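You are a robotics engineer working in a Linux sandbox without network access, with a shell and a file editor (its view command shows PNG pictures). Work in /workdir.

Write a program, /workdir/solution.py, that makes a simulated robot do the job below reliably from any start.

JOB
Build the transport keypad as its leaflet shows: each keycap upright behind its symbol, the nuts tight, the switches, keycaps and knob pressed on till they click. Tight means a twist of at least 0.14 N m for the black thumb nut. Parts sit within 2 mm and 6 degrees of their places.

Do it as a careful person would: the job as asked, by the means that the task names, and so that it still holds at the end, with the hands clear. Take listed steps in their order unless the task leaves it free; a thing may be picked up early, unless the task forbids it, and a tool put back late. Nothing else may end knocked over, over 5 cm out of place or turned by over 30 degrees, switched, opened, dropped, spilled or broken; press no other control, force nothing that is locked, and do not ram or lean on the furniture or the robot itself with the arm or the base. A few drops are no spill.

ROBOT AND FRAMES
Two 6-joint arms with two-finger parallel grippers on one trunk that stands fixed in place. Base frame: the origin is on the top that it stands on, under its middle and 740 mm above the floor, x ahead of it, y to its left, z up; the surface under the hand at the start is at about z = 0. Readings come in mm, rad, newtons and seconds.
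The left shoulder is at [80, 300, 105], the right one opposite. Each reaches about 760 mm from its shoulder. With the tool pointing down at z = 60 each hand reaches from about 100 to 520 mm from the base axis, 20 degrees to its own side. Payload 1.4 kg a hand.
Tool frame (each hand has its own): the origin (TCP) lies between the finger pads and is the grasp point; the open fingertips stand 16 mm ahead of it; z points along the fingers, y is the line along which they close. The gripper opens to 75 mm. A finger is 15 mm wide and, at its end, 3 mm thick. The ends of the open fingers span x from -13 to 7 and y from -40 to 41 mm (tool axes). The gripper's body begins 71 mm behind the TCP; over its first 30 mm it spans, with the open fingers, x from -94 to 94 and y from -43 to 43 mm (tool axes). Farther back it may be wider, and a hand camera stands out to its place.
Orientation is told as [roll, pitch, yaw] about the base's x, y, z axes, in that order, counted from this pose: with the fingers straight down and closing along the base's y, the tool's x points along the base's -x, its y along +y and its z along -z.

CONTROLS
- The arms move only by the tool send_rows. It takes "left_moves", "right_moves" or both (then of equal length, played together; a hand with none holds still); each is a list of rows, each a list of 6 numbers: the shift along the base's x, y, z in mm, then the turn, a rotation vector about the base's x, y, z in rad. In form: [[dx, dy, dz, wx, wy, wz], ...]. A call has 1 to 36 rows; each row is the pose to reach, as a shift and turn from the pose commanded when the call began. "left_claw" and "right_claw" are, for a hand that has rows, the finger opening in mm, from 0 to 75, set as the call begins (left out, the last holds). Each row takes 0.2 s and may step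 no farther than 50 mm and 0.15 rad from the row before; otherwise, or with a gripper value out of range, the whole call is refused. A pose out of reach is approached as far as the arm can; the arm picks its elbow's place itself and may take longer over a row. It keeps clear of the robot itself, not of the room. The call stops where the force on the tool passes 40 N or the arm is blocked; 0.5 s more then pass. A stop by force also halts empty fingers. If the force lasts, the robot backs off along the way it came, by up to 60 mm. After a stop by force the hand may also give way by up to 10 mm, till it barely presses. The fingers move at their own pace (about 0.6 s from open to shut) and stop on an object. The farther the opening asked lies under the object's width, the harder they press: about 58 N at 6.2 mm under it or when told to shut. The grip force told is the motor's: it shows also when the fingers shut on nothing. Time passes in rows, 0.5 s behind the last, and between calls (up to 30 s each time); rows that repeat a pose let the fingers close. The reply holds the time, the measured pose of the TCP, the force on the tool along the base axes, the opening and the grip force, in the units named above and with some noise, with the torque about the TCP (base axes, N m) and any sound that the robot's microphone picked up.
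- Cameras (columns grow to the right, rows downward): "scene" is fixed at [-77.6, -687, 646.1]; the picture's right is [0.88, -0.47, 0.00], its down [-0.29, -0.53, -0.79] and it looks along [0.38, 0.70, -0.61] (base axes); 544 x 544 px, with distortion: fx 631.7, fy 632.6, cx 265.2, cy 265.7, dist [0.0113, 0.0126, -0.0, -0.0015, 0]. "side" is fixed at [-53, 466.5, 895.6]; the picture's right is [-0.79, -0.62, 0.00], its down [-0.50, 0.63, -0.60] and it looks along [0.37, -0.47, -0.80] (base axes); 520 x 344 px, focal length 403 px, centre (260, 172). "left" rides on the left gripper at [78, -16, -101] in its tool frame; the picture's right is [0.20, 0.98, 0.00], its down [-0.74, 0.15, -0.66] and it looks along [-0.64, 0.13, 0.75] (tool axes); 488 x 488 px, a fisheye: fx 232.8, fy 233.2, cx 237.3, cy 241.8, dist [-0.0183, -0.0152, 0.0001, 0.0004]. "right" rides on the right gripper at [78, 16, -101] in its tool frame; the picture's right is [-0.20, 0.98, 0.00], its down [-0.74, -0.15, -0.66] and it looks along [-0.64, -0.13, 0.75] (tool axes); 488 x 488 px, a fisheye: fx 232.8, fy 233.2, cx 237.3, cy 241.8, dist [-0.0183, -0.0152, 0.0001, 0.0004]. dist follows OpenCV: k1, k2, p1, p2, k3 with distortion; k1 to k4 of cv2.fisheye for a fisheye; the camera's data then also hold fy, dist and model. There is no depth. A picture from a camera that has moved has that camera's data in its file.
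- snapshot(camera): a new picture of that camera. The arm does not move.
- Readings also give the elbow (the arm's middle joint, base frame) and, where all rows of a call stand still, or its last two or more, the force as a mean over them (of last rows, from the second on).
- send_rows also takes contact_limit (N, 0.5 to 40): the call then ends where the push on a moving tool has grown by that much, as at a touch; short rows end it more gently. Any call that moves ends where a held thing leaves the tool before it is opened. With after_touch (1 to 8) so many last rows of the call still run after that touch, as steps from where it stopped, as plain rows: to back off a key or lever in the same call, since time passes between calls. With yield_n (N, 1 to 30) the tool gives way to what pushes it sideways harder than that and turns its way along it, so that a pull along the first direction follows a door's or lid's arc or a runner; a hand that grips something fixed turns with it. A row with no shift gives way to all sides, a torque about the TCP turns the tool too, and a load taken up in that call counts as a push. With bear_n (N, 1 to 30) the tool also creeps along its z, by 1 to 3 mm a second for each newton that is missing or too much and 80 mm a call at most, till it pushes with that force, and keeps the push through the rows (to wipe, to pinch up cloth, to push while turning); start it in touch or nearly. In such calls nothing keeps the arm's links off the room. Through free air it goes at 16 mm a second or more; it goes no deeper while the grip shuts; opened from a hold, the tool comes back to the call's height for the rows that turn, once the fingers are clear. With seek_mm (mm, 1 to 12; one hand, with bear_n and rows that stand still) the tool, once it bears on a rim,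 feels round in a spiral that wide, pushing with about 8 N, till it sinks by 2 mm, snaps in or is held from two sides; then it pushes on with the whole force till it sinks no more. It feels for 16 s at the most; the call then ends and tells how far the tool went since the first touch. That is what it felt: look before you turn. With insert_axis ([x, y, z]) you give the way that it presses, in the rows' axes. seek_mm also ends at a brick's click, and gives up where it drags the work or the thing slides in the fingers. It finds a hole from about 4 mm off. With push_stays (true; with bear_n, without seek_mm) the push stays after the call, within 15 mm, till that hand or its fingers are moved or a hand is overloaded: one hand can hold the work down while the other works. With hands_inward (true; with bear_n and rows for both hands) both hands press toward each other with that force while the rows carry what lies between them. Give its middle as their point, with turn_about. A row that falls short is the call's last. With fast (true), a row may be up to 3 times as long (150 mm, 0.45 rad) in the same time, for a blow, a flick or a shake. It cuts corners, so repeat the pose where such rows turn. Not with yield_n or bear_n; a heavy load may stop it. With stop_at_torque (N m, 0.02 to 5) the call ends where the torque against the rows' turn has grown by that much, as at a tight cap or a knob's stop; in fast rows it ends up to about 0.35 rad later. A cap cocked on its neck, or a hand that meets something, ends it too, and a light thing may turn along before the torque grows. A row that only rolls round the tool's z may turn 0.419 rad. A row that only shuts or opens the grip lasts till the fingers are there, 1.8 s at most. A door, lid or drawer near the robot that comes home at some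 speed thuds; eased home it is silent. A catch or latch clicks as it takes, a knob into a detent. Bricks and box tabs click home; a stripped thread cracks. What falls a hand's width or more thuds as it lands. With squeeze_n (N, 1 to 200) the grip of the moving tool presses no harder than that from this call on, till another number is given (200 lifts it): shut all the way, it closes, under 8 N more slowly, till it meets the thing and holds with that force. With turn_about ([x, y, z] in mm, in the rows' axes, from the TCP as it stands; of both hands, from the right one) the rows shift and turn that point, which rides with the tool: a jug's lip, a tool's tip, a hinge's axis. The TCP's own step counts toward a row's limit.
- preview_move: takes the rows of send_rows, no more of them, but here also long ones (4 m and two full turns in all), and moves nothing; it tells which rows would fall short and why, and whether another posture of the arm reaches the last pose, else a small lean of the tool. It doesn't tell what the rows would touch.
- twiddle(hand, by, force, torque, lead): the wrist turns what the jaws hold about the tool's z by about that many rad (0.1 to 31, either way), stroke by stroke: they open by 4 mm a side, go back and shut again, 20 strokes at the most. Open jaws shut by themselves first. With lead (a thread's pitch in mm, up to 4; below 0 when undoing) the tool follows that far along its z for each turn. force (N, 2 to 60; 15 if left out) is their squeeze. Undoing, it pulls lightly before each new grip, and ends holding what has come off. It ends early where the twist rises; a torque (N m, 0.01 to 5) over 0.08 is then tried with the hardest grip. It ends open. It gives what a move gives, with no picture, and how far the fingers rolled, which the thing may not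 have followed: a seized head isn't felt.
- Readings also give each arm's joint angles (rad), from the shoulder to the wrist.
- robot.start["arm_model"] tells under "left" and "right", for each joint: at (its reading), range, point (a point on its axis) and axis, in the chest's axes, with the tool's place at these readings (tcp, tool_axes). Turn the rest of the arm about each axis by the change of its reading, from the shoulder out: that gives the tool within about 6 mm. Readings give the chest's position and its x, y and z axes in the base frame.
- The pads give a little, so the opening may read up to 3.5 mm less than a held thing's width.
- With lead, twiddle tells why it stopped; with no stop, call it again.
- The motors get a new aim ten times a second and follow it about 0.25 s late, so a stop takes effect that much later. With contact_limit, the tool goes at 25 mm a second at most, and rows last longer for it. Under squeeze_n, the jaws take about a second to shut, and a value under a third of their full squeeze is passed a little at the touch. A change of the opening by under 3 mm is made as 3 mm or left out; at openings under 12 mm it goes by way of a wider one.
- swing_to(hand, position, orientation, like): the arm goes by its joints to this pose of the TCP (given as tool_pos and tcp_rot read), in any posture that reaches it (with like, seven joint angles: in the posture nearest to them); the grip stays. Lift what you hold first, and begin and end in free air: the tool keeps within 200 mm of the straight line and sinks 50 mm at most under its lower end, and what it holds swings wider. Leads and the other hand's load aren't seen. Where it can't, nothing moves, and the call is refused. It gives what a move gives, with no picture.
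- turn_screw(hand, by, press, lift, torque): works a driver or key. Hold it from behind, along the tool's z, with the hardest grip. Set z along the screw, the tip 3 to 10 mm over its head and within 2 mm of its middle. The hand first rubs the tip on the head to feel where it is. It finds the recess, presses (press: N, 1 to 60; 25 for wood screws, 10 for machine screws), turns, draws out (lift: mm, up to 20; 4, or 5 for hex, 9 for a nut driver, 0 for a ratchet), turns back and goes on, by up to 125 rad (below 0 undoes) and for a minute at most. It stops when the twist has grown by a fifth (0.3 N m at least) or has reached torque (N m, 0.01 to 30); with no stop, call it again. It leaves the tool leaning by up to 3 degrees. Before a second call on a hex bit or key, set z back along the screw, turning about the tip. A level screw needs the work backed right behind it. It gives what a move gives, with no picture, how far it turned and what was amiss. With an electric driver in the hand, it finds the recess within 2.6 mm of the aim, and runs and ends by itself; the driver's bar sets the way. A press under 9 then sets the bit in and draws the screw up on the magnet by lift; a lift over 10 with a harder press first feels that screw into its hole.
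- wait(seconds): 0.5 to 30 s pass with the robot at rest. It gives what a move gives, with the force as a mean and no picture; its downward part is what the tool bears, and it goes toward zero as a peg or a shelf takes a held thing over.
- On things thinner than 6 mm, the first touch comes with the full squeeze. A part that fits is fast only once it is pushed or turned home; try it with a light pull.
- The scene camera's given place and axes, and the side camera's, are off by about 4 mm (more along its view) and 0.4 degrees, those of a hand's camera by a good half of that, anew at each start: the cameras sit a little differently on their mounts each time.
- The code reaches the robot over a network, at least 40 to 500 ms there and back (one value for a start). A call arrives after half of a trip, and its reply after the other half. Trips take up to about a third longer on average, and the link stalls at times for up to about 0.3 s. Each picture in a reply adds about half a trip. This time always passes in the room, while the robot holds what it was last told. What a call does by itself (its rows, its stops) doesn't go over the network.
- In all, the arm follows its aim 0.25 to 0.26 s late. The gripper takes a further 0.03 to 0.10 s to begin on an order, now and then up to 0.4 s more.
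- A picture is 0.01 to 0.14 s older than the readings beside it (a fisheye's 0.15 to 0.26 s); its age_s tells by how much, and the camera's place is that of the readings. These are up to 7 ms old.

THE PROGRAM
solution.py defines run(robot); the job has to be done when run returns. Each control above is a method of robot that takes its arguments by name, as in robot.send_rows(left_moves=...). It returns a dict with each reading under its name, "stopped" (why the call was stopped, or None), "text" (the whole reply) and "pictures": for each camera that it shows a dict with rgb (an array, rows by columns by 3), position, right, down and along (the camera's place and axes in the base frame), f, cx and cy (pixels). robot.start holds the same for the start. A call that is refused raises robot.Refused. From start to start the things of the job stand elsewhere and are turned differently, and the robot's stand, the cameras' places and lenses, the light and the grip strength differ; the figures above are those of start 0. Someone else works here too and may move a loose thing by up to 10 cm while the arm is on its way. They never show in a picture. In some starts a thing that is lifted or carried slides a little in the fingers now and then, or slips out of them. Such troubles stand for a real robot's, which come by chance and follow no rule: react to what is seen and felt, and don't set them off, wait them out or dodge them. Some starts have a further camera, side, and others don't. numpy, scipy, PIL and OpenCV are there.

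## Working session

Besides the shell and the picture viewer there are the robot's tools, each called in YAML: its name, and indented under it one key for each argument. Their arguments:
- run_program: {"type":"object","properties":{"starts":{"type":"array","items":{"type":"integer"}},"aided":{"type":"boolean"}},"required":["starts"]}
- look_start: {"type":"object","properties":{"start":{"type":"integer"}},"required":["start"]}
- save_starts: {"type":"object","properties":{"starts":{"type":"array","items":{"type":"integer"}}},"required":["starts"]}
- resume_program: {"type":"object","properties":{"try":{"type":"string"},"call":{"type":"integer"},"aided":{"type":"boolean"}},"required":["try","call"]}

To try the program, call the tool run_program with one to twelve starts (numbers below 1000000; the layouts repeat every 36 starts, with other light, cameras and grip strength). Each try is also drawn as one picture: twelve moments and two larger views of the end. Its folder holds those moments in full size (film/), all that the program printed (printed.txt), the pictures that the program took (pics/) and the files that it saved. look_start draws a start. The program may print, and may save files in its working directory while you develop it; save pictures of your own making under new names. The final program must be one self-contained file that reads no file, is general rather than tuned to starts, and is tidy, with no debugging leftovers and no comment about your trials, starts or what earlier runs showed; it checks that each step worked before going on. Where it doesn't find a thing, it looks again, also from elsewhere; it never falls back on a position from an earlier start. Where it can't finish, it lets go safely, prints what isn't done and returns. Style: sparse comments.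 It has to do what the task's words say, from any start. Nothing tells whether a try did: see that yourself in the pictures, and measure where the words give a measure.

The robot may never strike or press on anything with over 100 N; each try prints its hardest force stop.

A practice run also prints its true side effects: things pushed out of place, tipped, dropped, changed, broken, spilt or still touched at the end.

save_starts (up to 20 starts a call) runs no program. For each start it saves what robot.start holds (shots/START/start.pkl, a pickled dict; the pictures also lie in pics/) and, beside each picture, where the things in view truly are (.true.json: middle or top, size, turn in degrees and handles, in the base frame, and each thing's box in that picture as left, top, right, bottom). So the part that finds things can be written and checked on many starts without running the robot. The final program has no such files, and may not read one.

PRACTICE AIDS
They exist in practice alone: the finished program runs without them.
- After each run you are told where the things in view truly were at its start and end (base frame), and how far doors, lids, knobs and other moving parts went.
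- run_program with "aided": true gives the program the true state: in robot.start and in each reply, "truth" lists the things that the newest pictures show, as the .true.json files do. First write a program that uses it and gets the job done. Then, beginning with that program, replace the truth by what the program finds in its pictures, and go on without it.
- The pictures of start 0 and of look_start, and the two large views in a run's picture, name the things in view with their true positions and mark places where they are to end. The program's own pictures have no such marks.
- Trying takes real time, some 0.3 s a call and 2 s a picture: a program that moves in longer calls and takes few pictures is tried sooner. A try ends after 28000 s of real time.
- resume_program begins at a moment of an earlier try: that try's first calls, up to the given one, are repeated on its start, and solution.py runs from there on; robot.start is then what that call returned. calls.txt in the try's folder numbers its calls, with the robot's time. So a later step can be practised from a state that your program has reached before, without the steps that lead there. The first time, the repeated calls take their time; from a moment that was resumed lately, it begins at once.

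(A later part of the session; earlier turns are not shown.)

```bash
cd /workdir; cat src/d_parts.py src/e_map.py
```

```text
# ---------------------------------------------------------------- the parts

TABLE, WOOD, NAVY, GREEN = (130, 122, 115), (185, 142, 88), (40, 62, 95), (48, 78, 50)
BLACK, METAL = (32, 30, 28), (150, 147, 145)
BRASS, INK, CHALK, RED = (140, 95, 25), (55, 50, 42), (235, 218, 203), (180, 48, 40)
TIP = 16.
PITCH = 23
KEYS = [-87 + PITCH * i for i in range(7)]
STUDS, ENCODER = (-115, 115), 83
BASE_TOP, BOSS_TOP, BOARD_TOP, PLATE_TOP, STUD_TOP = 13, 20.6, 22.3, 27.6, 40
BOARD, SPACER, PLATE, FLANGE, TRAY_TOP, RAIL_TOP = 1.6, 3.7, 1.6, 4.45, 8, 18


def arrow(back, tip, half=4.65):
    return np.array([(back, half), (back, -half), (tip, 0)])[::1 if tip > back else -1]


CAPS = {'grey': ((130, 124, 122), INK, [rect(1.8, 8.1, -3.55), arrow(4.35, -2.2, 4.1)]),
        'blue': ((64, 92, 146), CHALK, [arrow(5.4, 0.3), arrow(0.15, -5.2)]),
        'green': ((74, 136, 74), CHALK, [arrow(-3.8, 5.3, 4.4)]),
        'white': ((219, 204, 188), INK, [rect(7.85, 7.85)]),
        'red': ((173, 56, 47), CHALK, [disc(9.15)]),
        'yellow': ((212, 164, 55), INK, [arrow(-5.4, -0.3), arrow(-0.15, 5.2)]),
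        'purple': ((116, 66, 128), CHALK, [rect(3, 8.6, -2.45), rect(3, 8.6, 2.45)])}


def fingers(width, grow=0.):
    """The gripper in tool axes; grown, it only hides what lies behind it."""
    colour = HIDDEN if grow else (45, 40, 36)
    shape = [prism(HIDDEN, rect(110, 200, -41), -120, -66, weight=0)]
    for side in (1, -1):
        rings = []
        for x0, x1, y0, y1, z in ((-5.3, 6.6, -0.35, 2.35, 14.1), (-28.3, 6.7, 0.3, 6.9, -12.4), (-62, 7.2, 3, 24.6, -56.4)):
            o = rect(x1 - x0 + 2 * grow, y1 - y0 + 2 * grow, (x0 + x1) / 2, (y0 + y1 + width) / 2)
            rings.append((o if side > 0 else (o * (1, -1))[::-1], z + grow))
        shape += [Solid(colour, rings[1], rings[0]), Solid(colour, rings[2], rings[1])]
    return shape


def base_shape():
    wide, narrow = rect(260.5, 74, cut=1.6), rect(257.3, 70.8, cut=1.6)
    shape = [Solid(NAVY, (narrow, 3), (wide, 4.6), (wide, 11.4), (narrow, BASE_TOP))]
    shape += [prism(BLACK, rect(8, 36, x), BASE_TOP, 20) for x in (-60, 0, 60)]
    for x in STUDS:
        shape += [prism(BRASS, disc(18, x), BASE_TOP, BOSS_TOP, side=(25, 22, 12), crease=True),
                  Solid(ANY, (disc(4.4, x, n=8), BOSS_TOP), (disc(4.4, x, n=8), 39), (disc(2.8, x, n=8), STUD_TOP), weight=0.3)]
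    return shape + [decal(cap[0], rect(16, 8.6, x, -30.2), BASE_TOP) for x, cap in zip(KEYS, CAPS.values())]


def board_shape():
    shape = [prism(GREEN, rect(256, 50), -BOARD, 0)]
    shape += [prism(BRASS, disc(6.5, x, y, 8), 0, SPACER, side=(22, 24, 10), crease=True)
              for x in (-115, -52.5, 16.5, 115) for y in (-14, 14)]
    shape += [decal(ANY, disc(6, x, n=12), 0) for x in STUDS] + [decal((25, 35, 28), disc(3.2, x, n=8), 0) for x in KEYS]
    return shape + [prism((120, 115, 110), rect(12, 12, ENCODER), 0, 2.8, side=(20, 30, 20), crease=True),
                    prism(ANY, disc(6, ENCODER, n=8), 2.8, 17, weight=0.3)]


def plate_shape(below=(105, 80, 50)):
    holes = [rect(14, 14, x) for x in KEYS] + [disc(5.5, x, n=12) for x in STUDS] + [disc(8, ENCODER, n=12)]
    return [prism(METAL, rect(256, 50), -PLATE, 0)] + [decal(below, hole, 0) for hole in holes]


def tray_shape(rails):
    shape = [prism(WOOD, rect(308, 268), 0, TRAY_TOP, side=(135, 102, 62))]
    return shape + [prism(WOOD, rect(146, 8, 74, y), TRAY_TOP, RAIL_TOP, crease=True, weight=0.3) for y in rails]


def nut_shape():
    return [prism(BLACK, disc(14.2), 0, 4.5), prism(BLACK, disc(20.6), 4.5, 12.1)] + [decal((8, 8, 8), disc(5.2, n=8), z) for z in (-0.03, 12.1)]


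def switch_shape():
    housing, light = rect(13.8, 13.8), (205, 200, 188)
    return [Solid(BLACK, (rect(8.5, 8.5), 0), (housing, 5), weight=0), prism((60, 52, 42), rect(15.7, 15.7), 5, 6.15, weight=0.5),
            prism(light, housing, 6.15, 10.6, side=(160, 152, 140), crease=True),
            Solid(light, (housing, 10.6), (rect(11.6, 11.6), 11.7), side=light, crease=True),
            prism(RED, rect(6, 6), 11.7, 12.5), prism(RED, rect(3, 3), 12.5, 15.15, weight=0.3)]


def cap_shape(colour, ink, symbol):
    return [Solid(colour, (rect(17.6, 17.6, cut=0.5), 0), (rect(14.75, 14.75, cut=0.5), 10), crease=True),
            decal(0.6 * np.array(colour), rect(4.2, 4.2), -0.03, weight=0.5)] + [decal(ink, o, 10.4) for o in symbol]


def knob_shape():
    return [prism(ANY, disc(30, n=24), 0, 15.7, weight=0.3), decal(ANY, disc(30.8, n=24), 15.8)]


def shaded(shape):
    """A shape as it looks between the fingers, where its top is the darkest face."""
    shape = [copy.copy(s) for s in shape]
    for s in shape:
        s.colours = s.colour * np.where(s.N[:, 2:] > 0.9, 0.6, 1)
    return shape


# ---------------------------------------------------------------- what is known

FLOOR = (.12, .12, .12, .002, .002, .002)
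LYING = (10, 10, .1, .001, .001, .15)
NUDGED, SHOVED = (2, 2, 0, 0, 0, .05), (.4, .4, 0, 0, 0, .004)


class Belief:
    """One Kalman filter over the arms' errors and the poses of all things."""

    def __init__(self):
        self.P, self.members = np.zeros((0, 0)), []

    def join(self, member, size):
        n = len(self.P)
        self.P = np.pad(self.P, (0, size))
        self.members.append(member)
        return slice(n, n + size)

    def reset(self, slot, spread):
        self.P[slot], self.P[:, slot] = 0, 0
        self.loosen(slot, spread)

    def loosen(self, slot, spread):
        self.P[slot, slot] += covariance(spread)

    def update(self, H, info, pull):
        PH = self.P @ H.T
        K = PH @ np.linalg.inv(np.eye(len(H)) + info @ H @ PH)
        self.P -= K @ info @ PH.T
        self.P = (self.P + self.P.T) / 2
        change = K @ pull
        for member in self.members:
            member.shift(change[member.slot])


def covariance(spread):
    spread = np.asarray(spread, float)
    return np.diag(spread ** 2) if spread.ndim == 1 else spread


class Form:
    """A shape that stands upright and looks the same in so many turns."""

    def __init__(self, shape, turns=1):
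        corners = np.vstack([s.A for s in shape])
        self.shape, self.turns, self.size, self.bottom = shape, turns, np.ptp(corners, axis=0), corners[:, 2].min()
        self.quarters = at(yaw=np.arange(max(4 // turns, 1)) * np.pi / 2)


class Thing(Form):
    """A body whose pose T is kept relative to its parent: the table, a hand or another thing.

    play is the spread by which it may shift there unnoticed."""

    def __init__(self, belief, kind, shape):
        super().__init__(shape)
        self.belief, self.kind, self.large = belief, kind, self.size[0] > 100
        self.parent = self.T = self.last = self.play = None
        self.slot = belief.join(self, 6)

    def put(self, T, spread, parent=None, play=NUDGED):
        self.T, self.parent, self.play = T, parent, covariance(play)
        self.belief.reset(self.slot, spread)

    def lose(self):
        self.last, self.T, self.parent = self.pose[:3, 3], None, None

    def loosen(self, spread):
        self.belief.loosen(self.slot, spread)

    def shift(self, change):
        if self.T is not None:
            self.T = self.T @ twist(change)

    @property
    def known(self):
        return self.T is not None and (not isinstance(self.parent, Thing) or self.parent.known)

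    @property
    def pose(self):
        return self.parent.pose @ self.T if self.parent else self.T

    def jacobian(self):
        J = carry(self.T) @ self.parent.jacobian() if self.parent else np.zeros((6, len(self.belief.P)))
        J[:, self.slot] += np.eye(6)
        return J


class Hand:
    """Where a hand and its camera truly are, given the readings.

    The errors are: foot pose, joint offsets, backlash, sag, a local remainder and the camera's mount."""

    SPREAD = np.array([[8, 6, 3, .02, .02, .001], [.03] * 6, [.003] * 6, [.012] * 6,
                       [.3, .3, .3, .003, .003, .003], [2, 2, 3, .006, .006, .006]])

    def __init__(self, belief, name, start):
        self.belief, self.name, self.slot = belief, name, belief.join(self, 36)
        belief.reset(self.slot, self.SPREAD.ravel())
        self.errors, self.play = np.zeros((6, 6)), np.zeros(6)
        self.read = self.reading(start)
        self.q, self.width = inverse(name, self.read), start[name + '_width']
        self.mount = se3((inv(self.read) @ Picture(start['pictures'][name]).T)[:3, :3], (78, 16 if name == 'right' else -16, -101))

    def reading(self, reply):
        return se3(Rotation.from_euler('xyz', reply[self.name + '_tcp_rot']).as_matrix() @ DOWN, reply[self.name + '_tool_pos'])

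    def shift(self, change):
        """Correct the errors; the larger the step, the less the filter's linear reckoning is to be trusted."""
        self.errors += change.reshape(6, 6)
        self.belief.loosen(self.slot, 0.3 * abs(change) * (np.arange(36) < 12))

    def follow(self, read):
        """Take a new reading: the backlash follows the joints and the local remainder fades."""
        q = inverse(self.name, read)
        self.play = np.clip(self.play + (q - self.q) / 0.003, -1, 1)
        fresh = 1 - np.exp(-abs(q - self.q).max() / 0.15)
        keep, P = np.sqrt(1 - fresh), self.belief.P
        local = slice(self.slot.start + 24, self.slot.start + 30)
        self.errors[4] *= keep
        P[local] *= keep
        P[:, local] *= keep
        self.belief.loosen(self.slot, (self.SPREAD * np.array([[.01], [.01], [.01], [.01], [1], [0]])).ravel() * np.sqrt(fresh))
        self.read, self.q = read, q

    def chain(self, q):
        foot = at(*FEET[self.name]) @ twist(self.errors[0])
        frames = forward(foot, q)
        load = (frames[5][:3, 3] + frames[6][:3, 3]) / 2
        moment = np.array([np.cross(load - F[:3, 3], (0, 0, -1)) @ F[:3, a] / 300 for F, a in zip(frames, AXES)])
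        frames = forward(foot, q + self.errors[1] + self.errors[2] * self.play + self.errors[3] * moment)
        return foot, frames, moment, frames[6] @ twist(self.errors[4])

    @property
    def pose(self):
        return self.chain(self.q)[-1]

    @property
    def lens(self):
        return self.mount @ twist(self.errors[5])

    def jacobian(self):
        foot, frames, moment, T = self.chain(self.q)
        joints = np.stack([carry(inv(F) @ T)[:, 3 + a] for F, a in zip(frames, AXES)], 1)
        J = np.zeros((6, len(self.belief.P)))
        J[:, self.slot][:, :30] = np.hstack([carry(inv(foot) @ T), joints, joints * self.play, joints * moment, np.eye(6)])
        return J

    def camera_jacobian(self):
        J = carry(self.lens) @ self.jacobian()
        J[:, self.slot][:, 30:] += np.eye(6)
        return J

    def room(self, T):
        """How far the joints are from their limits at true tool poses, in rad."""
        foot = at(*FEET[self.name])
        q = inverse(self.name, foot @ inv(foot @ twist(self.errors[0])) @ T) - self.errors[1]
        return np.minimum(q - LOW, HIGH - q).min(-1)

    def as_read(self, goal):
        """The reading at which the hand is truly at goal."""
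        read = goal
        for _ in range(3):
            read = read @ inv(self.chain(inverse(self.name, read))[-1]) @ goal
        return read
```

```bash
cd /workdir; cat src/f_arm.py src/g_see.py
```

```text
# ---------------------------------------------------------------- moving an arm

def stance(hand, T):
    """A tool pose as swing, reach and height of the wrist, and the wrist's three angles."""
    C, q = apply(T, WRIST) - FEET[hand], inverse(hand, T)
    return np.array([q[0], np.hypot(C[0], C[1]), C[2], q[1] + q[2] + q[3] - np.pi, q[4], q[5]])


def from_stance(hand, s):
    R = rz(s[0]) @ ry(s[3]) @ rx(s[4]) @ rz(s[5]) @ DOWN
    return se3(R, FEET[hand] + rz(s[0]) @ (s[1], 0, s[2]) - R @ WRIST)


def drawn_in(hand, s):
    """The pose of a stance, drawn toward the arm's foot or else pitched outward as far as its reach requires."""
    s = s.copy()
    for _ in range(200):
        T = from_stance(hand, s)
        q = inverse(hand, T)
        if q[3] < HIGH[3] and q[2] > LOW[2]:
            break
        if s[1] > 200 and (s[3] < 0.45 or q[2] <= LOW[2]):
            s[1] -= 2
        else:
            s[3] -= 0.01
    return T


def sweep(hand, start, end, step=32.):
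    """Poses that lead round the arm's foot from start to end."""
    a, b = stance(hand, start), stance(hand, end)
    fine = [drawn_in(hand, a + (b - a) * t) for t in np.linspace(0, 1, 9)]
    moves = np.array([untwist(inv(A) @ B) for A, B in zip(fine, fine[1:])])
    n = int(8 * max(norm(moves[:, :3]).max() / step, norm(moves[:, 3:]).max() / 0.13) + 0.999)
    marks = np.r_[(np.arange(n) + 0.5) / n, 1] if n > 1 else [1]
    return [drawn_in(hand, a + (b - a) * t) for t in marks]


def through(hand, marks, step):
    legs = [sweep(hand, A, B, step) for A, B in zip(marks, marks[1:]) if abs(A - B).max() > 0.01]
    return sum(legs, []) or marks[-1:]


def spaced(start, path, pace):
    """The path with poses put in where a step is too long for one row."""
    poses = []
    for A, B in zip([start, *path], path):
        step = untwist(inv(A) @ B)
        n = int(max(norm(step[:3]) / 48, norm(step[3:]) / 0.145) / pace) + 1
        poses += [A @ twist(step * k / n) for k in range(1, n)] + [B]
    return poses


class Setback(Exception):
    """A step went wrong and may be tried again."""


class Stuck(Exception):
    """The job can't go on."""


class Arm(Hand):
    def __init__(self, robot, belief, name):
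        super().__init__(belief, name, robot.start)
        self.robot, self.aim, self.sunk, self.reply = robot, self.read, 0., robot.start
        self.held, self.grasp, self.clicked, self.cast = None, 0., False, np.zeros(3)

    def take(self, reply):
        self.reply, self.width = reply, reply[self.name + '_width']
        self.clicked |= 'snap' in (reply.get('heard') or '')
        self.follow(self.reading(reply))
        return reply

    def send(self, path, claw=None, **options):
        """Run poses given as readings. The robot counts from its own aim, which is tracked here."""
        if claw is not None:
            options[self.name + '_claw'] = float(claw)
        path = spaced(self.aim, path, 3 if options.get('fast') else 1)
        for k in range(0, len(path), 36):
            part = path[k:k + 36]
            rows = [np.r_[T[:3, 3] - self.aim[:3, 3], rotvec(T[:3, :3] @ self.aim[:3, :3].T)].tolist() for T in part]
            reply = self.take(self.robot.send_rows(**{self.name + '_moves': rows}, **options))
            stopped = reply['stopped'] or "robot's body" in reply['text']
            self.aim, self.sunk = (self.read, 0.) if stopped else (part[-1], self.sunk)
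            short = 'out of reach' in reply['text'] and norm(untwist(inv(self.aim) @ self.read) * (1, 1, 1, 150, 150, 150)) > 15
            if self.held and self.width < self.grasp - 5:
                lost, self.held = self.held, None
                lost.lose()
                raise Setback(f'the {lost.kind} slipped out')
            if stopped or short:
                return False
        return True

    def hold(self, part, T):
        """The jaws centre and square a part; it can slide and swing only in their plane."""
        self.held, self.grasp = part, self.width
        A = carry(at(z=2 - TIP) @ T)
        spread = (1, .5, 1, .04, .04, .02) if part.large else (.4, .15, .35, .005, .01, .005)
        part.put(T, A @ covariance(spread) @ A.T, self, A @ covariance((.8, .03, 1.2, .01 * part.large, .05, 0)) @ A.T)

    def press(self, *goals, step=32., hold=1, **options):
        """Go through true poses; the last may lie beyond what the tool touches."""
        path = through(self.name, [self.aim, *map(self.as_read, goals)], step)
        return self.send(path + path[-1:] * hold, **options)

    def move(self, *goals, **options):
        if self.press(*goals, **options):
            self.trim()

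    def trim(self):
        """In free air, learn how far the arm rests off its aim."""
        self.aim, self.sunk = self.aim @ twist(0.5 * untwist(inv(self.aim) @ self.read)), 0.

    def steer(self, goal, gain=(0.9, 0.9, 0.9), **options):
        """A step to goal that makes up for where the arm rests. No gain in height keeps up a push."""
        lag, shift = rotvec(self.read[:3, :3] @ self.aim[:3, :3].T), (self.read - self.aim)[:3, 3] * gain
        self.aim, self.sunk = se3(turn(0.7 * lag) @ self.aim[:3, :3], self.aim[:3, 3] + shift), self.sunk + shift[2]
        return self.press(goal, **{'hold': 0, **options})

    def miss(self, goal, span=0.):
        """How far the tool is off goal: across, at up to span from it, and in height."""
        d = (self.pose - goal)[:3, 3]
        return norm(d[:2]) + span * abs(rotvec(self.pose[:3, :3] @ goal[:3, :3].T)[2]), d[2]

    def settle(self, goal, across=0.5, height=1., span=0., **options):
        for _ in range(6):
            miss = self.miss(goal, span)
            if miss[0] < across and abs(miss[1]) < height or self.sunk > 14:
                break
            self.steer(goal, **options)

    def lower(self, goal, start, across=0.5, span=0.):
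        """Feel down from start over goal till something bears the tool; gives its height over goal."""
        self.settle(up(goal, start), across, 1.5, span)
        z = self.miss(goal)[1]
        while self.miss(goal)[1] - z < 8 and z > -14 and not self.clicked:
            z -= 2.5 if z > start - 9 else 5
            self.steer(up(goal, z), (0.9, 0.9, 0))
        return self.miss(goal)[1]

    def push(self, forces):
        """Push down harder and harder till a click is heard, then stop."""
        start = self.read
        for force in forces:
            if self.clicked or self.reply['stopped'] or norm((self.read - start)[:3, 3]) > 5:
                break
            goal = loaded(self.name, self.read, force)
            self.send(sweep(self.name, self.aim, goal, 10) + [goal])
        self.ease()
        return self.clicked

    def ease(self, rise=0.):
        """Stop pressing on whatever the tool touches, which steering may have taken for a lag."""
        self.aim, self.sunk = up(self.aim, -max(self.sunk, 0)), 0.
        self.send(sweep(self.name, self.aim, up(self.read, rise), 15))

    def stay(self, rows=2, **options):
        return self.send([self.aim] * rows, **options)

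    @property
    def torque(self):
        return self.reply[self.name + '_ft_torque'][2]

    def picture(self):
        return Picture(self.robot.snapshot(camera=self.name)['pictures'][self.name])


# ---------------------------------------------------------------- measuring

ASKEW = (10, 10, 8, .2, .12, .1)
LARGE = {'base': ([BASE_TOP], LYING), 'board': ([18], ASKEW), 'plate': ([RAIL_TOP + PLATE], (10, 10, .3, .004, .004, .1))}
DROPPED = {'base': ([BASE_TOP + 3], ASKEW), 'board': ([6, 18, 32], ASKEW), 'plate': ([4, 18, 32], ASKEW)}
NEAR = 240
SIG, CW = 0.35, 0.3


def tint(rgb):
    light = np.log(np.maximum(rgb, 0) + 10.)
    return light - light.mean(-1, keepdims=True)


def material(tints):
    return norm(tints[..., None, :] - tint(np.array([TABLE, WOOD, NAVY, GREEN]))).argmin(-1)


def colour_cast(pic):
    """How a camera tints the grey table top."""
    rgb = pic.rgb[20:240:3, 60:-60:3].reshape(-1, 3)
    tints, cast = tint(rgb[rgb.min(1) > 50]) - tint(TABLE), np.zeros(3)
    for radius in (0.2, 0.15, 0.1):
        cast = np.median(np.vstack([tints[norm(tints - cast) < radius], cast]), 0)
    return cast


def local_mean(image, mask, sigma):
    """A picture blurred within a mask."""
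    weight = np.broadcast_to(mask.T, image.T.shape).T * 1.
    return ndimage.gaussian_filter(image * weight, sigma) / (ndimage.gaussian_filter(weight, sigma) + 1e-9)


def roughness(thing, Z):
    """What no picture tells better: in a small thing, an error of size passes for distance."""
    coarse = 0.4 / thing.size[0]
    ray = np.r_[inv(Z)[:3, 3] * coarse, 0, 0, 0]
    return covariance(np.maximum(FLOOR, np.repeat([0, coarse], 3))) + np.outer(ray, ray)


class View:
    """One picture of a hand's camera, against which things are measured."""

    def __init__(self, arm, things, pic=None):
        self.arm, self.things, self.pic = arm, things, pic or arm.picture()

    @property
    def camera(self):
        return self.arm.pose @ self.arm.lens

    def scene(self, *without):
        to_camera = inv(self.camera)
        return [(fingers(self.arm.width, 1.2), inv(self.arm.lens))] + [
            (t.shape, to_camera @ t.pose) for t in self.things if t.known and t not in without]

    def accept(self, H, fit, floor):
        blunt = inv(np.eye(6) + fit.info @ covariance(floor))
        self.arm.belief.update(H, blunt @ fit.info, blunt @ fit.pull)

    def fit_fingers(self):
        Z, P = inv(self.arm.lens), self.arm.belief.P
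        H = np.zeros((6, len(P)))
        H[:, self.arm.slot][:, 30:] = -carry(Z)
        fit = Fit(self.pic, fingers(self.arm.width), Z, H @ P @ H.T + covariance(FLOOR), ground=(150, 130, 100), reach=(8, 4, 2))
        if fit.score > 0.5:
            self.accept(H, fit, FLOOR)

    def fit(self, thing, shifts=()):
        """The best fit of a thing near its expected place, or a clearly better one at shifts along its length."""
        Z = inv(self.camera) @ thing.pose
        H = thing.jacobian() - carry(Z) @ self.arm.camera_jacobian()
        S = H @ self.arm.belief.P @ H.T
        doubt, others = np.sqrt(np.diag(S)) * np.repeat([1, thing.size[0] / 2], 3), self.scene(thing)
        S = S + roughness(thing, Z)
        shape = shaded(thing.shape) if thing is self.arm.held and not thing.large else thing.shape
        start = search(self.pic, shape, Z, np.clip(3 * doubt[:2].max(), 4, 16 + 12 * thing.large), others, TABLE)[1]
        tries = [(start, (3, 2, 2))]
        if thing.large and doubt.max() > 1.5:
            tries += [(T, (12, 8, 5, 3, 2)) for T in (start, Z)]
        fit = max((Fit(self.pic, shape, Z, S, others, TABLE, reach, T) for T, reach in tries), key=lambda f: f.count)
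        loose = S + covariance((PITCH, 0, 0, 0, 0, 0))
        for rival in [Fit(self.pic, shape, Z, loose, others, TABLE, (3, 2, 2), fit.T @ at(x)) for x in shifts]:
            if rival.count * rival.score > 1.25 * fit.count * fit.score:
                fit = rival
        step = untwist(inv(Z) @ fit.T)
        fit.surprise = step @ np.linalg.solve(S, step)
        return H, fit

    def see(self, thing, least=0.42):
        """Measure a thing where it is expected, or else as far off as it may have shifted."""
        belief, enough = thing.belief, 12
        kept = belief.P.copy()
        for scale in (0, 1, 15):
            thing.loosen(scale * thing.play)
            H, fit = self.fit(thing, (-PITCH, PITCH) if thing.kind == 'base' else ())
            if fit.score > least and fit.count > enough and fit.surprise < 25:
                self.accept(H, fit, roughness(thing, inv(self.camera) @ thing.pose))
                return True
            if fit.surprise < 25:
                enough, least = max(enough, 1.3 * fit.count), max(least, 0.5)
        belief.P = kept
        return False

    def covers(self, thing):
        """Whether enough of a thing shows near by to judge it."""
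        x, y = np.meshgrid(*[np.linspace(-0.4, 0.4, 5) * side for side in thing.size[:2]])
        P = apply(inv(self.camera) @ thing.pose, np.stack([x, y, 0 * x + 8 * (not thing.large)], -1).reshape(-1, 3))
        hidden = cast(self.scene(thing), unit(P))[0] < norm(P) - 15
        shows = self.pic.inside(self.pic.pixel(P), 10) & ~hidden & (norm(P) < NEAR + 110 * thing.large)
        return shows.mean() > (0.5 if thing.large else 0.9)

    def trial(self, thing, T, spread):
        """How a loose thing would fit if it lay near T; what is believed stays as it is."""
        belief = thing.belief
        kept = thing.T, belief.P.copy()
        thing.put(T, spread)
        fit = self.fit(thing)[1]
        thing.T, belief.P = kept
        return fit

    def rivals(self, thing, T):
        """Poses in which a large thing looks much as it does at T."""
        if thing.kind not in LARGE:
            return [T]
        return [T @ at(k * PITCH, yaw=yaw) for k in (0, 1, -1, 2, -2)[:3 if thing.kind == 'base' else 5] for yaw in (0, np.pi)]

    def confirm(self, part):
        """See a loose part, making sure of its kind and of how it lies; it is lost if it isn't there."""
        if not part.large and part.last is not None and part.onward is None:
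            lie, T = self.make_out(at(*part.T[:3, 3]), part.lies[:1], part.lies, part)
            if lie in part.lies[1:]:
                part.rest(lie)
                part.put(T, LYING)
        poses, merits, spread = [part.T], np.zeros(1), LYING
        if part.large:
            poses, spread = self.rivals(part, part.T), part.haunts[1]
            merits = np.array([self.trial(part, T, np.array(spread) / 3).count for T in poses])
            merits[0] *= 1.02
        elif part.onward is None:
            fitted = self.camera @ self.trial(part, part.T, (2, 2, .5, .01, .01, .1)).T
            poses, merits = part.T @ part.quarters, -np.array([self.unlike(part, T) for T in fitted @ part.quarters])
            note('unlike', part.kind, -merits)
        if merits.argmax():
            part.put(poses[merits.argmax()], spread)
        if merits.max() > -0.5 and self.see(part):
            return True
        part.lose()
        return False

    def overhead(self, z, grain, far):
        """The picture laid onto a level plane: places, colours, and colours and heights as expected."""
        C, steps = self.camera, np.arange(-far, far, grain)
        P = np.stack(np.broadcast_arrays(C[0, 3] + steps, C[1, 3] + steps[:, None], z), -1)
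        rays = unit(apply(inv(C), P))
        uv = self.pic.pixel(rays)
        depth, expected = np.full(P.shape[:2], np.inf), np.full(P.shape, -1.)
        k = self.pic.inside(uv) & (norm(P - C[:3, 3]) < np.hypot(far, C[2, 3]))
        depth[k], expected[k], _ = cast(self.scene(), rays[k], TABLE)
        height = np.maximum(C[2, 3] + (rays @ C[2, :3]) * depth, 0)
        return P, self.pic.sample(uv), expected, np.where(expected[..., 0] < 0, np.inf, height)

    def rectangle(self, thing, z, within):
        """The pose at height z in which a large thing's outline best encloses its colour where that is unexplained, or None."""
        P, rgb, expected, height = self.overhead(z, 4, 480)
        own, shows = material(tint(thing.shape[0].colour)), height < z + 2
        evidence = np.where(material(tint(rgb) - self.arm.cast) == own, material(tint(expected)) != own, -1.)
        if thing.kind == 'plate':
            light = np.nan_to_num(np.log((rgb.mean(-1) + 10) / (expected.mean(-1) + 10)))
            evidence += (evidence == 0) * np.sign(light - local_mean(light, shows, 15) - 0.06)
        steps = np.arange(-10 - thing.size[0] // 6, 11 + thing.size[0] // 6) * 4
        best, covered = (0.4, None), any(t.parent is thing for t in self.things)
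        for yaw in np.arange(-90, 90, 3) * DEG:
            edge = (abs(np.stack(np.meshgrid(steps, steps), -1) @ rz(yaw)[:2, :2]) - thing.size[:2] / 2).max(-1)
            inner, outer = (edge < 0) & (edge > -12 if covered else True), (edge > 4) & (edge < 16)
            match = cv2.filter2D(evidence * shows, -1, (inner / inner.sum() - outer / outer.sum()) / 2, borderType=cv2.BORDER_CONSTANT)
            if match.max() > best[0] and abs(yaw) < within:
                best = match.max(), at(*P.reshape(-1, 3)[match.argmax(), :2], z - thing.shape[0].A[:, 2].max(), yaw)
        return best[1]

    def find_large(self, thing, heights, spread, within=np.inf):
        guesses = [self.rectangle(thing, z, within) for z in heights]
        poses = [T for guess in guesses if guess is not None for T in self.rivals(thing, guess)]
        if poses:
            thing.put(max(poses, key=lambda T: self.trial(thing, T, spread).count), spread)
            if not self.see(thing, 0.55):
                thing.T = None

    def spots(self):
        """Places, best first, where something small shows that is not known."""
        P, rgb, _, height = self.overhead(16, 2, 220)
        light = np.log(rgb + 10.) - np.log(cv2.medianBlur(rgb.astype(np.uint8), 25) + 10.)
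        odd = norm(light - 0.7 * light.mean(-1, keepdims=True)) * ~ndimage.binary_dilation(height > TRAY_TOP + 1, iterations=2)
        odd = ndimage.gaussian_filter(np.minimum(odd, 0.35), 2.5)
        peaks = (odd == ndimage.maximum_filter(odd, 11)) & (odd > 0.1) & (norm(P - self.camera[:3, 3]) < NEAR)
        return P[peaks][np.argsort(-odd[peaks])]

    def strangeness(self, points, size):
        """How much colours and corners that nothing known accounts for show round points; NaN where they are out of sight."""
        level, grain, eye = 25, 0.8, self.camera[:3, 3]
        P, rgb, expected, height = self.overhead(level, grain, 200)
        shows = (expected[..., 0] >= 0) & (abs(height - BASE_TOP) > 0.1)
        meant, light = np.log(np.where(shows[..., None], expected, rgb) + 20), np.log(cv2.GaussianBlur(rgb, (0, 0), 0.6) + 20)
        faces, odd = np.where(shows, np.round(4 * meant) @ (1, 30, 900), 0), light - cv2.GaussianBlur(meant, (0, 0), 1)
        for face in np.unique(faces):
            odd[faces == face] -= np.median(odd[faces == face], 0)
        grey = odd.mean(-1)
        colour = ndimage.grey_opening(np.clip(np.maximum(norm(odd - grey[..., None]) / 0.12 - 1, abs(grey) / 0.3 - 1.7), 0, 1) * shows, 3)
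        slope, plain = np.stack(np.gradient(light.mean(-1)), -1), shows & (ndimage.morphological_gradient(faces, 7) == 0)
        u, v = np.moveaxis(unit(slope), -1, 0) * np.clip(norm(slope) / 0.02 - 0.5, 0, 1) * plain
        uu, vv, uv, colour = (cv2.GaussianBlur(a, (0, 0), SIG * size / grain) for a in (u * u, v * v, u * v, colour))
        strange = (uu + vv) / 2 - np.hypot((uu - vv) / 2, uv) + CW * colour
        places = (eye + (points - eye) * ((eye[2] - level) / (eye[2] - points[:, 2:])) - P[0, 0])[:, 1::-1].T / grain
        hidden = ndimage.map_coordinates(np.minimum(height, 999), places, order=0, cval=999) > points[:, 2] + 8
        return np.where(hidden, np.nan, ndimage.map_coordinates(strange, places, order=1))

    def unlike(self, thing, T, blur=0.):
        """How far the picture's colours lie from those of a small thing at T."""
        Z, steps = inv(self.camera) @ T, np.linspace(-7, 7, 19)
        rays = unit(apply(Z, np.stack(np.broadcast_arrays(steps, steps[:, None], min(thing.size[2], 15) - 1), -1)))
        _, colour, owner = cast([(thing.shape, Z), (fingers(self.arm.width, 1.2), inv(self.arm.lens))], rays.reshape(-1, 3))
        k = (owner == 0).reshape(rays.shape[:2])
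        if k.mean() < 0.6:
            return np.inf
        soft = lambda rgb, sigma: local_mean(rgb, k, (sigma, sigma, 0))[k]
        seen, meant = self.pic.sample(self.pic.pixel(rays)), np.nan_to_num(colour, nan=125).reshape(rays.shape)
        light = np.log((soft(seen, blur) + 20).mean(1) / (soft(meant, np.hypot(norm(Z[:3, 3]) / 200, blur)) + 20).mean(1))
        hue = norm(tint(soft(seen, blur + 3)) - self.arm.cast - tint(soft(meant, blur + 3))).mean()
        return hue + 0.5 * light.std() + 0.2 * max(abs(light.mean()) - 0.3, 0)

    def misfit(self, shape, T, centre, others):
        """How ill a small shape at T accounts for the patch of the picture round centre, whatever the light on its surroundings."""
        centre = apply(inv(self.camera), centre)
        steps = np.linspace(-17, 17, 33) * self.pic.f[0] / norm(centre)
        uv = self.pic.pixel(centre) + np.stack(np.meshgrid(steps, steps), -1)
        _, colour, owner = cast([(shape, inv(self.camera) @ T), *others], self.pic.ray(uv).reshape(-1, 3), TABLE)
        seen = self.pic.sample(uv).reshape(-1, 3) + 20
        meant = np.where(np.isnan(colour), seen.mean(1, keepdims=True), colour + 20) * np.exp(self.arm.cast)
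        for index in np.unique(owner):
            gain = seen[owner == index] / meant[owner == index]
            meant[owner == index] *= np.median(gain, 0) if index else np.clip(np.median(gain.mean(1)), 0.6, 1.5)
        light = np.log(seen / ndimage.gaussian_filter(meant.reshape(uv.shape[:2] + (3,)), (1.2, 1.2, 0)).reshape(-1, 3))
        return norm(light - 0.5 * light.mean(1, keepdims=True)).mean()

    def matches(self, lie, place, others, period, most):
        """The best fits of a small thing near a place, among its turns up to period."""
        yaws = np.arange(0, min(period, 2 * np.pi / lie.turns) - 0.01, np.pi / 8)
        scores, poses = zip(*(search(self.pic, lie.shape, Z, 6, others, TABLE) for Z in inv(self.camera) @ place @ at(yaw=yaws)))
        peaks = [k for k in np.argsort(scores)[::-1] if scores[k] >= max(np.roll(scores, 1)[k], np.roll(scores, -1)[k])]
        fits = [Fit(self.pic, lie.shape, poses[k], (3, 3, 1, .01, .01, .2), others, TABLE, (3, 2, 2)) for k in peaks[:most]]
        return [(fit.score, self.camera @ fit.T) for fit in fits]

    def upright_at(self, lies, place, others):
        """Merit, lie and pose of the upright part that most resembles what shows at a place."""
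        rough, guesses = [self.unlike(lie, place, 6) for lie in lies], [(-1, None, place)]
        for lie in (lie for lie, o in zip(lies, rough) if o < min(min(rough) + 0.15, 0.5)):
            (score, T), = self.matches(lie, place, others, np.pi / 2, 1)
            guesses += [(0.3 * score - self.unlike(lie, pose), lie, pose) for pose in T @ lie.quarters]
        return max(guesses, key=lambda g: g[0])

    def make_out(self, place, uprights, lost, *without):
        """The lie and pose of what shows at a place: an upright part, a lost one lying anyhow, or None."""
        others, centre = self.scene(*without), apply(place, (0, 0, 8))
        merit, lie, T = self.upright_at(uprights, place, others)
        lie = lie if merit > -0.2 else None
        if lost and merit < 0.05:
            guesses = [(min(1.8 * self.misfit([], place, centre, others), 0.38), lie, T)]
            for way in dict.fromkeys([*lost, lie or lost[0]]):
                guesses += [(self.misfit(way.shape, pose, centre, others) * (3 - score), way, pose)
                            for score, pose in self.matches(way, place, others, 2 * np.pi, 4)]
            _, lie, T = min(guesses, key=lambda g: g[0])
        note('spot', place[:3, 3].round(), merit, lie and (lie.size.round(), lie.shape[0].colour), yaw_of(T) / DEG)
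        return lie, at(*T[:2, 3], place[2, 3], yaw_of(T))

    def find_small(self, parts, wanted, ground):
        """Try each kind of part on every unexplained spot."""
        uprights = list(dict.fromkeys(part.lies[0] for part in parts))
        for x, y, _ in self.spots()[:14]:
            missing = [part for part in wanted if part.T is None and not part.large]
            if not missing:
                break
            lie, T = self.make_out(at(x, y, ground(x, y)), uprights, [way for p in missing if p.last is not None for way in p.lies])
            for part in [p for p in missing if lie in p.lies][:1]:
                part.rest(lie)
                part.put(T, LYING)
                if not self.see(part):
                    part.T = None
```

```bash
cd /workdir; cat src/h_plan.py
```

```text
# ---------------------------------------------------------------- planning

HULL = np.array([(x, y, z) for x in (-94, 0, 100) for y in (-45, 45) for z in (-71, -115)] + [(0, 0, 0)], float)
CAMERA = [(x, y, z) for x, z in ((70, -88), (96, -84), (112, -102)) for y in np.linspace(-32, 32, 5)]
HOVER, RISE, RELAY, SPARE = 50, 22, 1.5, 14
TO_HEELS, TO_CAMERA = 32 * DEG, 42 * DEG  # how far a hand can lean over the table


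def finger_points(width, margin=2.):
    """Points round the fingers, which widen to a heel at the back, and under the camera."""
    levels = ((13.5, -7.5, 3), (8, -11, 4), (0, -18, 5.5), (-6, -24, 6), (-12, -31, 7), (-19, -38, 9), (-27, -47, 13),
              (-34, -56, 16), (-42, -69, 19), (-49, -82, 22), (-56, -95, 25))
    points = [(x, y, TIP) for x in (-4, 0, 5) for y in (0, 3 + margin)]
    points += [(x, y, z) for z, back, thick in levels for x in np.linspace(back - margin, 7 + margin, 5 if z > -15 else 3)
               for y in np.linspace(0, thick + margin, 2 if z > -30 else 3)]
    return np.array([(x, side * (width / 2 + y), z) for x, y, z in points for side in (1, -1)] + CAMERA)


def footprint(thing, margin, step=12):
    """Points all over a thing's underside."""
    x, y = (np.linspace(-half, half, int(2 * half / step) + 2) for half in thing.size[:2] / 2 + margin)
    return np.stack(np.broadcast_arrays(x, y[:, None], thing.bottom), -1).reshape(-1, 3)


def cross_grips(width, tips, turns=1):
    return [(down(z=tips + TIP, yaw=k * np.pi / 2), width, 0) for k in range(max(4 // turns, 1))]


def edge_grips(depths, pitches):
    return [(se3(ry(pitch * DEG), (x, 0, -depth)) @ down(z=TIP, yaw=yaw), 50, (x / 70) ** 2 + (pitch / 20) ** 2 + cost)
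            for x in range(-90, 91, 15) for yaw in (0, np.pi) for pitch in pitches for depth, cost in depths]


def resting(shape, pitch):
    """The pose in which a pitched shape stands on the ground over the origin."""
    corners = np.vstack([s.A for s in shape]) @ ry(pitch).T
    low, high = corners.min(0), corners.max(0)
    return se3(ry(pitch), (-(low[0] + high[0]) / 2, 0, -low[2]))


class Lie(Form):
    """One way in which a part rests. ways are (tool pose, width there, cost); tipped to onward, it falls nearer to upright."""

    def __init__(self, shape, ways, turns=1, onward=None):
        super().__init__(shape, turns)
        poses, self.widths, self.costs = map(np.array, zip(*ways))
        self.spins = at(yaw=np.arange(turns) * 2 * np.pi / turns)
        self.grips, self.onward = self.spins[:, None] @ poses, onward


def upright(shape, width, tips, turns):
    return Lie(shape, cross_grips(width, tips, turns), turns)


def fallen(shape, width, waist, degrees, turns=1):
    """A part pitched over by degrees; it is gripped at its waist, straight or leaning."""
    T = resting(shape, degrees * DEG)
    shape, middle = [s.moved(T) for s in shape], apply(T, (0, 0, waist))
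    ways = [(se3(ry(lean), middle) @ down(z=TIP - min((middle[2] - 2 - 3.7 * np.sin(lean)) / np.cos(lean), 2.5), yaw=yaw), width, 0)
            for lean, yaw in ((0, 0), (0, np.pi), (TO_HEELS, 0), (TO_CAMERA, np.pi))]
    return Lie(shape, ways, turns, resting(shape, -TO_HEELS - TO_CAMERA))


def nut_lies():
    shape = nut_shape()
    return [upright(shape, 20.7, 5.5, 24), fallen(shape, 20.7, 8.3, 90), fallen(shape, 20.7, 8.3, 180, 24)]


def switch_lies():
    whole = switch_shape() + [prism(BLACK, rect(13.4, 13.4), 0.5, 5)]
    return [upright(switch_shape(), 13.1, 7.3, 4), fallen(whole, 15, 6, 72), fallen(whole, 15, 6, 105)]


def cap_lies(name):
    shape = cap_shape(*CAPS[name])
    return [upright(shape, 16.9, 3, {'white': 4, 'red': 4, 'purple': 2}.get(name, 1)), fallen(shape, 17.5, 4, 100), fallen(shape, 17.5, 4, 180, 4)]


def knob_lies():
    shape = knob_shape()
    return [upright(shape, 30.7, 6, 24), fallen(shape, 30.7, 8, 90)]


class Part(Thing):
    """A thing that is handled; the first of its lies is the upright one.

    It belongs at seat on home, which it first meets entry higher; once it has sunk to within sunk of the seat,
    forces are tried on it till it clicks."""

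    def __init__(self, belief, kind, lies, squeeze, home=None, seat=None, entry=0., sunk=0., forces=()):
        super().__init__(belief, kind, lies[0].shape)
        self.lies, self.squeeze, self.home, self.seat, self.entry, self.sunk, self.forces = lies, squeeze, home, seat, entry, sunk, forces
        self.origin, self.done = None, False
        self.rest(lies[0])

    def rest(self, lie):
        vars(self).update(vars(lie))

    @property
    def nominal(self):
        return self.home.nominal @ self.seat if self.home else np.eye(4)

    @property
    def haunts(self):
        """The heights at which a large part may lie, and how far off level."""
        return (LARGE if self.last is None else DROPPED)[self.kind]

    @property
    def hover(self):
        return HOVER - self.nominal[2, 3] - self.bottom


class Bench:
    """The work place: what lies where, what the hands reach and how a part can get to its seat."""

    def __init__(self, robot):
        belief, self.dice = Belief(), np.random.default_rng(0)
        self.arms = [Arm(robot, belief, name) for name in FEET]
        self.trays = [Thing(belief, 'rack', tray_shape((-70, 70))), Thing(belief, 'tray', tray_shape(()))]
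        ribs = [(T, (36, 8)[k % 2], 0.5 * (k % 2)) for k, (T, _, _) in enumerate(cross_grips(0, BASE_TOP + 1))]
        spacers = [(down(x, 0, 0.5 + TIP, yaw), 34.5, 2 + (x / 50) ** 2) for x in (-52.5, 16.5) for yaw in (0, np.pi)]
        board = Lie(board_shape(), edge_grips(((4.6, 0), (3.2, 0.5)), (-24, -12, 0, 12, 24)) + spacers)
        self.base = base = Part(belief, 'base', [Lie(base_shape(), ribs)], 60)
        self.board = Part(belief, 'board', [board], 30, base, at(z=BOARD_TOP), STUD_TOP - BOSS_TOP, 2.5)
        self.plate = plate = Part(belief, 'plate', [Lie(plate_shape(), edge_grips(((4, 0), (1, 3)), (0,)))], 30,
                                  base, at(z=PLATE_TOP), STUD_TOP - PLATE_TOP + PLATE, 2.5)
        nut, switch = nut_lies(), switch_lies()
        self.nuts = [Part(belief, 'nut', nut, 20, base, at(x, 0, PLATE_TOP), STUD_TOP - PLATE_TOP, 9) for x in STUDS]
        self.switches = [Part(belief, 'switch', switch, 40, plate, at(x, 0, -FLANGE), FLANGE, 2.3, (12, 17, 22)) for x in KEYS]
        self.caps = [Part(belief, name, cap_lies(name), 30, plate, at(x, 0, 8.2), 3, 3, (13, 18, 23, 26)) for x, name in zip(KEYS, CAPS)]
        self.knob = Part(belief, 'knob', knob_lies(), 40, self.board, at(ENCODER, 0, 7.8), 10, 5, (13, 18, 23, 27))
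        self.small = [*self.nuts, *self.switches, *self.caps, self.knob]
        self.parts = [self.board, plate, *self.small]
        self.things = [*self.trays, base, *self.parts]

    def gap(self, P, *without):
        """How far sets of points stay off the table and the things, up to 20; nothing may pass under a thing."""
        least = np.minimum(P[..., 2], 20)
        for thing in self.things:
            if not thing.known or thing in without:
                continue
            Q = apply(inv(thing.pose), P)
            near = (abs(Q[..., :2]) < thing.size[:2] / 2 + 20).all(-1)
            Q, apart = Q[near], least[near]
            for s in thing.shape:
                if np.ptp(s.A[:, 2]) > 0.1:
                    apart = np.minimum(apart, (Q @ s.N.T - s.d)[:, s.N[:, 2] > -0.5].max(-1))
            least[near] = apart
        return least.min(-1)

    def inset(self, x, y):
        """How far places lie inside the nearer tray's edge."""
        P = np.stack(np.broadcast_arrays(x, y, 0.), -1)
        return np.max([(t.size[:2] / 2 - abs(apply(inv(t.T), P)[..., :2])).min(-1) if t.T is not None else P[..., 2] - 99
                       for t in self.trays], 0)

    def ground(self, x, y):
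        return TRAY_TOP * (self.inset(x, y) > 0)

    def before_leaflet(self, P):
        """How far points lie before the leaflet, which leans back behind the trays, and how far beside it."""
        Q = P - np.mean([t.T[:3, 3] for t in self.trays], 0)
        return 172 + 0.3 * Q[..., 2] - Q[..., 0], abs(Q[..., 1]) - 260

    def leeway(self, P):
        """How far sets of points stay off the mast, the arms' feet, the sides and the leaflet."""
        x, y, (left, right) = P[..., 0], P[..., 1], (t.T[1, 3] for t in self.trays)
        feet = np.hypot(x - FEET['left'][0], abs(y) - FEET['left'][1]) - 50
        return np.min([np.hypot(x, y) - 45, feet, left + 280 - y, y - right + 300, np.maximum(*self.before_leaflet(P))], 0).min(-1)

    def clearance(self, arm, T):
        """How far the gripper's body and the wrist stay off the surroundings, the other arm and their own."""
        wrist = apply(T, WRIST)
        out = (wrist - FEET[arm.name]) * (1, 1, 0)
        P = np.concatenate([apply(T, HULL), (wrist + 100 * unit(out))[..., None, :]], -2)
        return np.min([self.leeway(P), (P[..., 1] * np.sign(FEET[arm.name][1])).min(-1) + 230, norm(out) - 100 - 180 * tilt_of(T)], 0)

    def strain(self, arm, T, rise=0.):
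        """The cost of working at tool poses; infinite where they are out of reach or too near the surroundings."""
        room, cost = np.minimum(arm.room(T), arm.room(up(T, rise))), np.full(T.shape[:-2], np.inf)
        room[-T[..., 2, 2] < np.cos(TO_CAMERA + 0.05)] = 0
        clear = self.clearance(arm, T[room > 0])
        cost[room > 0] = np.where(clear > 0, np.exp(-room[room > 0] / 0.1) + np.exp(-abs(clear) / 15), np.inf)
        return cost

    def picking(self, arm, part):
        """The cost of each grip on a part where it lies."""
        T = part.pose @ part.grips
        points = np.array([np.vstack([finger_points(w), finger_points(w + SPARE)]) for w in part.widths])
        earlier = [p for p in self.parts[:(part is not self.base) * (2 - part.large)] if not p.done]
        gap = self.gap(apply(T, points), part, *earlier)
        return self.strain(arm, T, RISE) + part.costs + np.where(gap > -0.3, np.exp(-abs(gap) / 0.7), np.inf)

    def placing(self, arm, part, poses, ways=slice(None)):
        """The cost of each grip on a part that stands loose at poses."""
        return self.strain(arm, poses[..., None, None, :, :] @ part.grips[:, ways], RISE)

    def tipping(self, arm, part, poses, ways=slice(None)):
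        """The cost of each grip on a fallen part that is tipped over at poses."""
        return self.strain(arm, poses[..., None, None, :, :] @ part.onward @ part.grips[:1, ways], RISE)

    def seating(self, arm, part, bases, ways=slice(None)):
        """The cost of each grip on a part at its seat. Keys leave room for fingers only across the base; nuts need a stroke."""
        grips = part.nominal @ part.grips[:, ways]
        usable = (abs(grips[..., 1, 1]) > 0.7) | (part.kind == 'nut')
        cost = np.full(bases.shape[:-2] + usable.shape, np.inf)
        cost[..., usable] = self.strain(arm, bases[..., None, :, :] @ grips[usable], part.hover)
        if part.kind == 'nut':
            cost = np.mean([np.roll(cost, k, -2) for k in range(-3, 4)], 0) + np.isinf(cost).mean(-2, keepdims=True) * 3 - 1
        return cost

    def transfer(self, part, putting, poses):
        """The least cost of taking a part straight to each of poses."""
        best = np.full(poses.shape[:-2], np.inf)
        for arm in self.arms:
            cost = self.picking(arm, part).min(0)
            ways = np.argsort(cost)[:min(np.isfinite(cost).sum(), 24)]
            if len(ways):
                best = np.minimum(best, (putting(arm, part, poses, ways).min(-2) + cost[ways]).min(-1))
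        return best

    def best_grip(self, part, putting, pose):
        """Cost, arm and grip for taking a part straight to pose, and the turn in which it gets there."""
        there = np.array([putting(arm, part, pose) for arm in self.arms])
        costs = np.array([self.picking(arm, part) for arm in self.arms]) + there.min(1, keepdims=True)
        side, spin, way = np.unravel_index(costs.argmin(), costs.shape)
        return costs.min(), self.arms[side], (spin, way), part.spins[there[side, :, way].argmin()] @ inv(part.spins[spin])

    def base_place(self):
        """Where on the table the base serves best, all parts considered, or None."""
        poses = at(*np.meshgrid(np.arange(130, 400, 15), np.arange(-240, 241, 15), np.arange(0, 360, 10) * DEG, indexing='ij')[:2], 0,
                   np.arange(0, 360, 10) * DEG).reshape(-1, 4, 4)
        points = footprint(self.base, 10, 30)
        points = points[abs(points[:, :2] / points[-1, :2]).max(1) > 0.99]
        poses = poses[norm(apply(poses, points)[..., :2]).min(-1) > 60]
        poses = poses[self.gap(apply(poses, points), self.base) > 0]
        total = self.transfer(self.base, self.placing, poses)
        for part in self.parts:
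            poses, total = poses[np.isfinite(total)], total[np.isfinite(total)]
            cost = self.transfer(part, self.seating, poses) if part.T is not None else np.inf
            if not part.large or part.T is None:
                cost = np.minimum(cost, RELAY + np.min([self.seating(arm, part, poses).min((-1, -2)) for arm in self.arms], 0))
            total = total + cost * (3 if part.large else 1)
        return poses[total.argmin()] if np.isfinite(total).any() else None

    def free_poses(self, part, turns):
        x, y = (a.ravel() for a in np.meshgrid(np.arange(120., 480, 20), np.arange(-500., 501, 20)))
        places = at(x, y, self.ground(x, y))[abs(self.inset(x, y)) > 20]
        places = places[self.gap(apply(up(places, 1), footprint(part, 24)), part) > 0.5]
        return (places[:, None] @ at(yaw=np.arange(0, 2 * np.pi / turns - 0.01, np.pi / 6))).reshape(-1, 4, 4)

    def stopover(self, part):
        """A free place to which a hand can take a small part and from which a hand can seat it, or None."""
        poses = self.free_poses(part, part.turns)
        onward = [(self.placing(arm, part, poses).min(-2) + self.seating(arm, part, self.base.pose).min(0)).min(-1) for arm in self.arms]
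        cost = self.transfer(part, self.placing, poses) + np.min(onward, 0) + norm(poses[:, :2, 3] - part.pose[:2, 3]) / 1000
        return poses[cost.argmin()] if np.isfinite(cost).any() else None

    def turning_place(self, part):
        """A free place over which a hand can lean both ways, and to which it can bring a fallen part, or None."""
        poses = self.free_poses(part, 1)
        leaning = poses[:, None, None] @ np.array([np.eye(4), part.onward])[:, None] @ part.grips[0, 2:]
        cost = np.min([self.strain(arm, leaning, RISE).sum(1).min(-1) for arm in self.arms], 0)
        poses, leaning, cost = (a[np.isfinite(cost)] for a in (poses, leaning, cost))
        cost += np.minimum(self.transfer(part, self.tipping, poses), RELAY + self.transfer(part, self.placing, poses))
        cost += norm(poses[:, :2, 3] - part.pose[:2, 3]) / 300
        for k in np.argsort(cost)[:np.isfinite(cost).sum()]:
            if self.gap(apply(up(leaning[k], 3), finger_points(part.widths[0] + SPARE)), part).min() > 2.5:
                return poses[k]

    def snatch(self, part, centre):
        """Cost, arm, tool pose and opening for taking a small part from above, however it lies at centre."""
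        opening = part.lies[0].size[0] + 18
        yaw, aside, rise = (a.ravel() for a in np.meshgrid(np.arange(0, 360, 15) * DEG, np.arange(-4, 5, 2), np.arange(-6, 7, 1.5)))
        T = down(*centre[:2], centre[2] + rise + TIP, yaw) @ at(aside)
        gap = self.gap(apply(T, np.vstack([finger_points(w) for w in np.linspace(10, opening, 4)])), part)
        cost = (aside / 5) ** 2 + (rise / 5 + 0.6) ** 2 + np.where(gap > 0, np.exp(-abs(gap)), np.inf) + 0.2 * np.cos(2 * yaw + self.dice.uniform(0, 6))
        costs = np.array([cost + self.strain(arm, T, RISE) for arm in self.arms])
        side, k = np.unravel_index(costs.argmin(), costs.shape)
        return costs.min(), self.arms[side], T[k], opening

    def vantage(self, arm, point, roll):
        """A tool pose from which the hand's camera has a near view of a point, and its cost."""
        swing = np.arctan2(*(point - FEET[arm.name])[1::-1])
        options = [(pitch, turned, far) for pitch in (0, 0.2, 0.4, 0.6) for turned in np.arange(-1.5, 1.6, 0.3) for far in (75, 100, 130, 170)]
        T = np.array([se3(rz(swing) @ ry(-pitch) @ rz(turned) @ DOWN, point) @ at(-25, 0, -far) for pitch, turned, far in options])
        pitch, turned, far = np.transpose(options)
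        cost = self.strain(arm, T) + pitch + 0.5 * (turned - roll) ** 2 + far / 50
        cost[self.gap(apply(T, finger_points(75))) < 15] = np.inf
        return cost.min(), T[cost.argmin()]

    def route(self, arm, goal):
        """Readings that lead up, back from the leaflet, across and down to goal, as low and direct as keeps clear of everything."""
        points, ends = finger_points(arm.width + SPARE), (arm.pose, goal)
        if arm.held:
            points = np.vstack([points, apply(arm.held.T, footprint(arm.held, 2))])
        readings, options, bulky = (arm.aim, arm.as_read(goal)), [], arm.held and arm.held.large
        backs = [at(x=min(self.before_leaflet(apply(T, points))[0].min() - 10, 0) * bool(bulky)) for T in ends]
        reaches = (0, 500), (0, 380), (0, 330), (0, 280), (0, 230), (260, 260)
        for height, radius in itertools.product((30, 42, 54, 70, 85)[0 if self.base.known else 3:], reaches):
            above = [up(read, max(height - apply(T, points)[:, 2].min(), 0)) for read, T in zip(readings, ends)]
            outer = [stance(arm.name, back @ read) for back, read in zip(backs, above)]
            inner = [np.where(np.arange(6) == 1, np.clip(s, *radius), s) for s in outer]
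            marks = [drawn_in(arm.name, s) for s in (outer[0], *inner, outer[1])]
            T = np.array([arm.chain(inverse(arm.name, read))[-1] for read in through(arm.name, marks, 12)])
            P = apply(T, points)
            margin = min(self.gap(P, arm.held).min() - (18 if bulky else 11), self.clearance(arm, T).min() + 3,
                         self.leeway(P).min() if bulky else np.inf)
            first, last = (drawn_in(arm.name, stance(arm.name, read)) for read in above)
            options.append((margin, [readings[0], first, *marks, last, readings[1]]))
            if margin > 0:
                break
        note('route', margin, max(o[0] for o in options), height, radius)
        return through(arm.name, max(options, key=lambda o: o[0])[1], 20 if bulky else 32)
```

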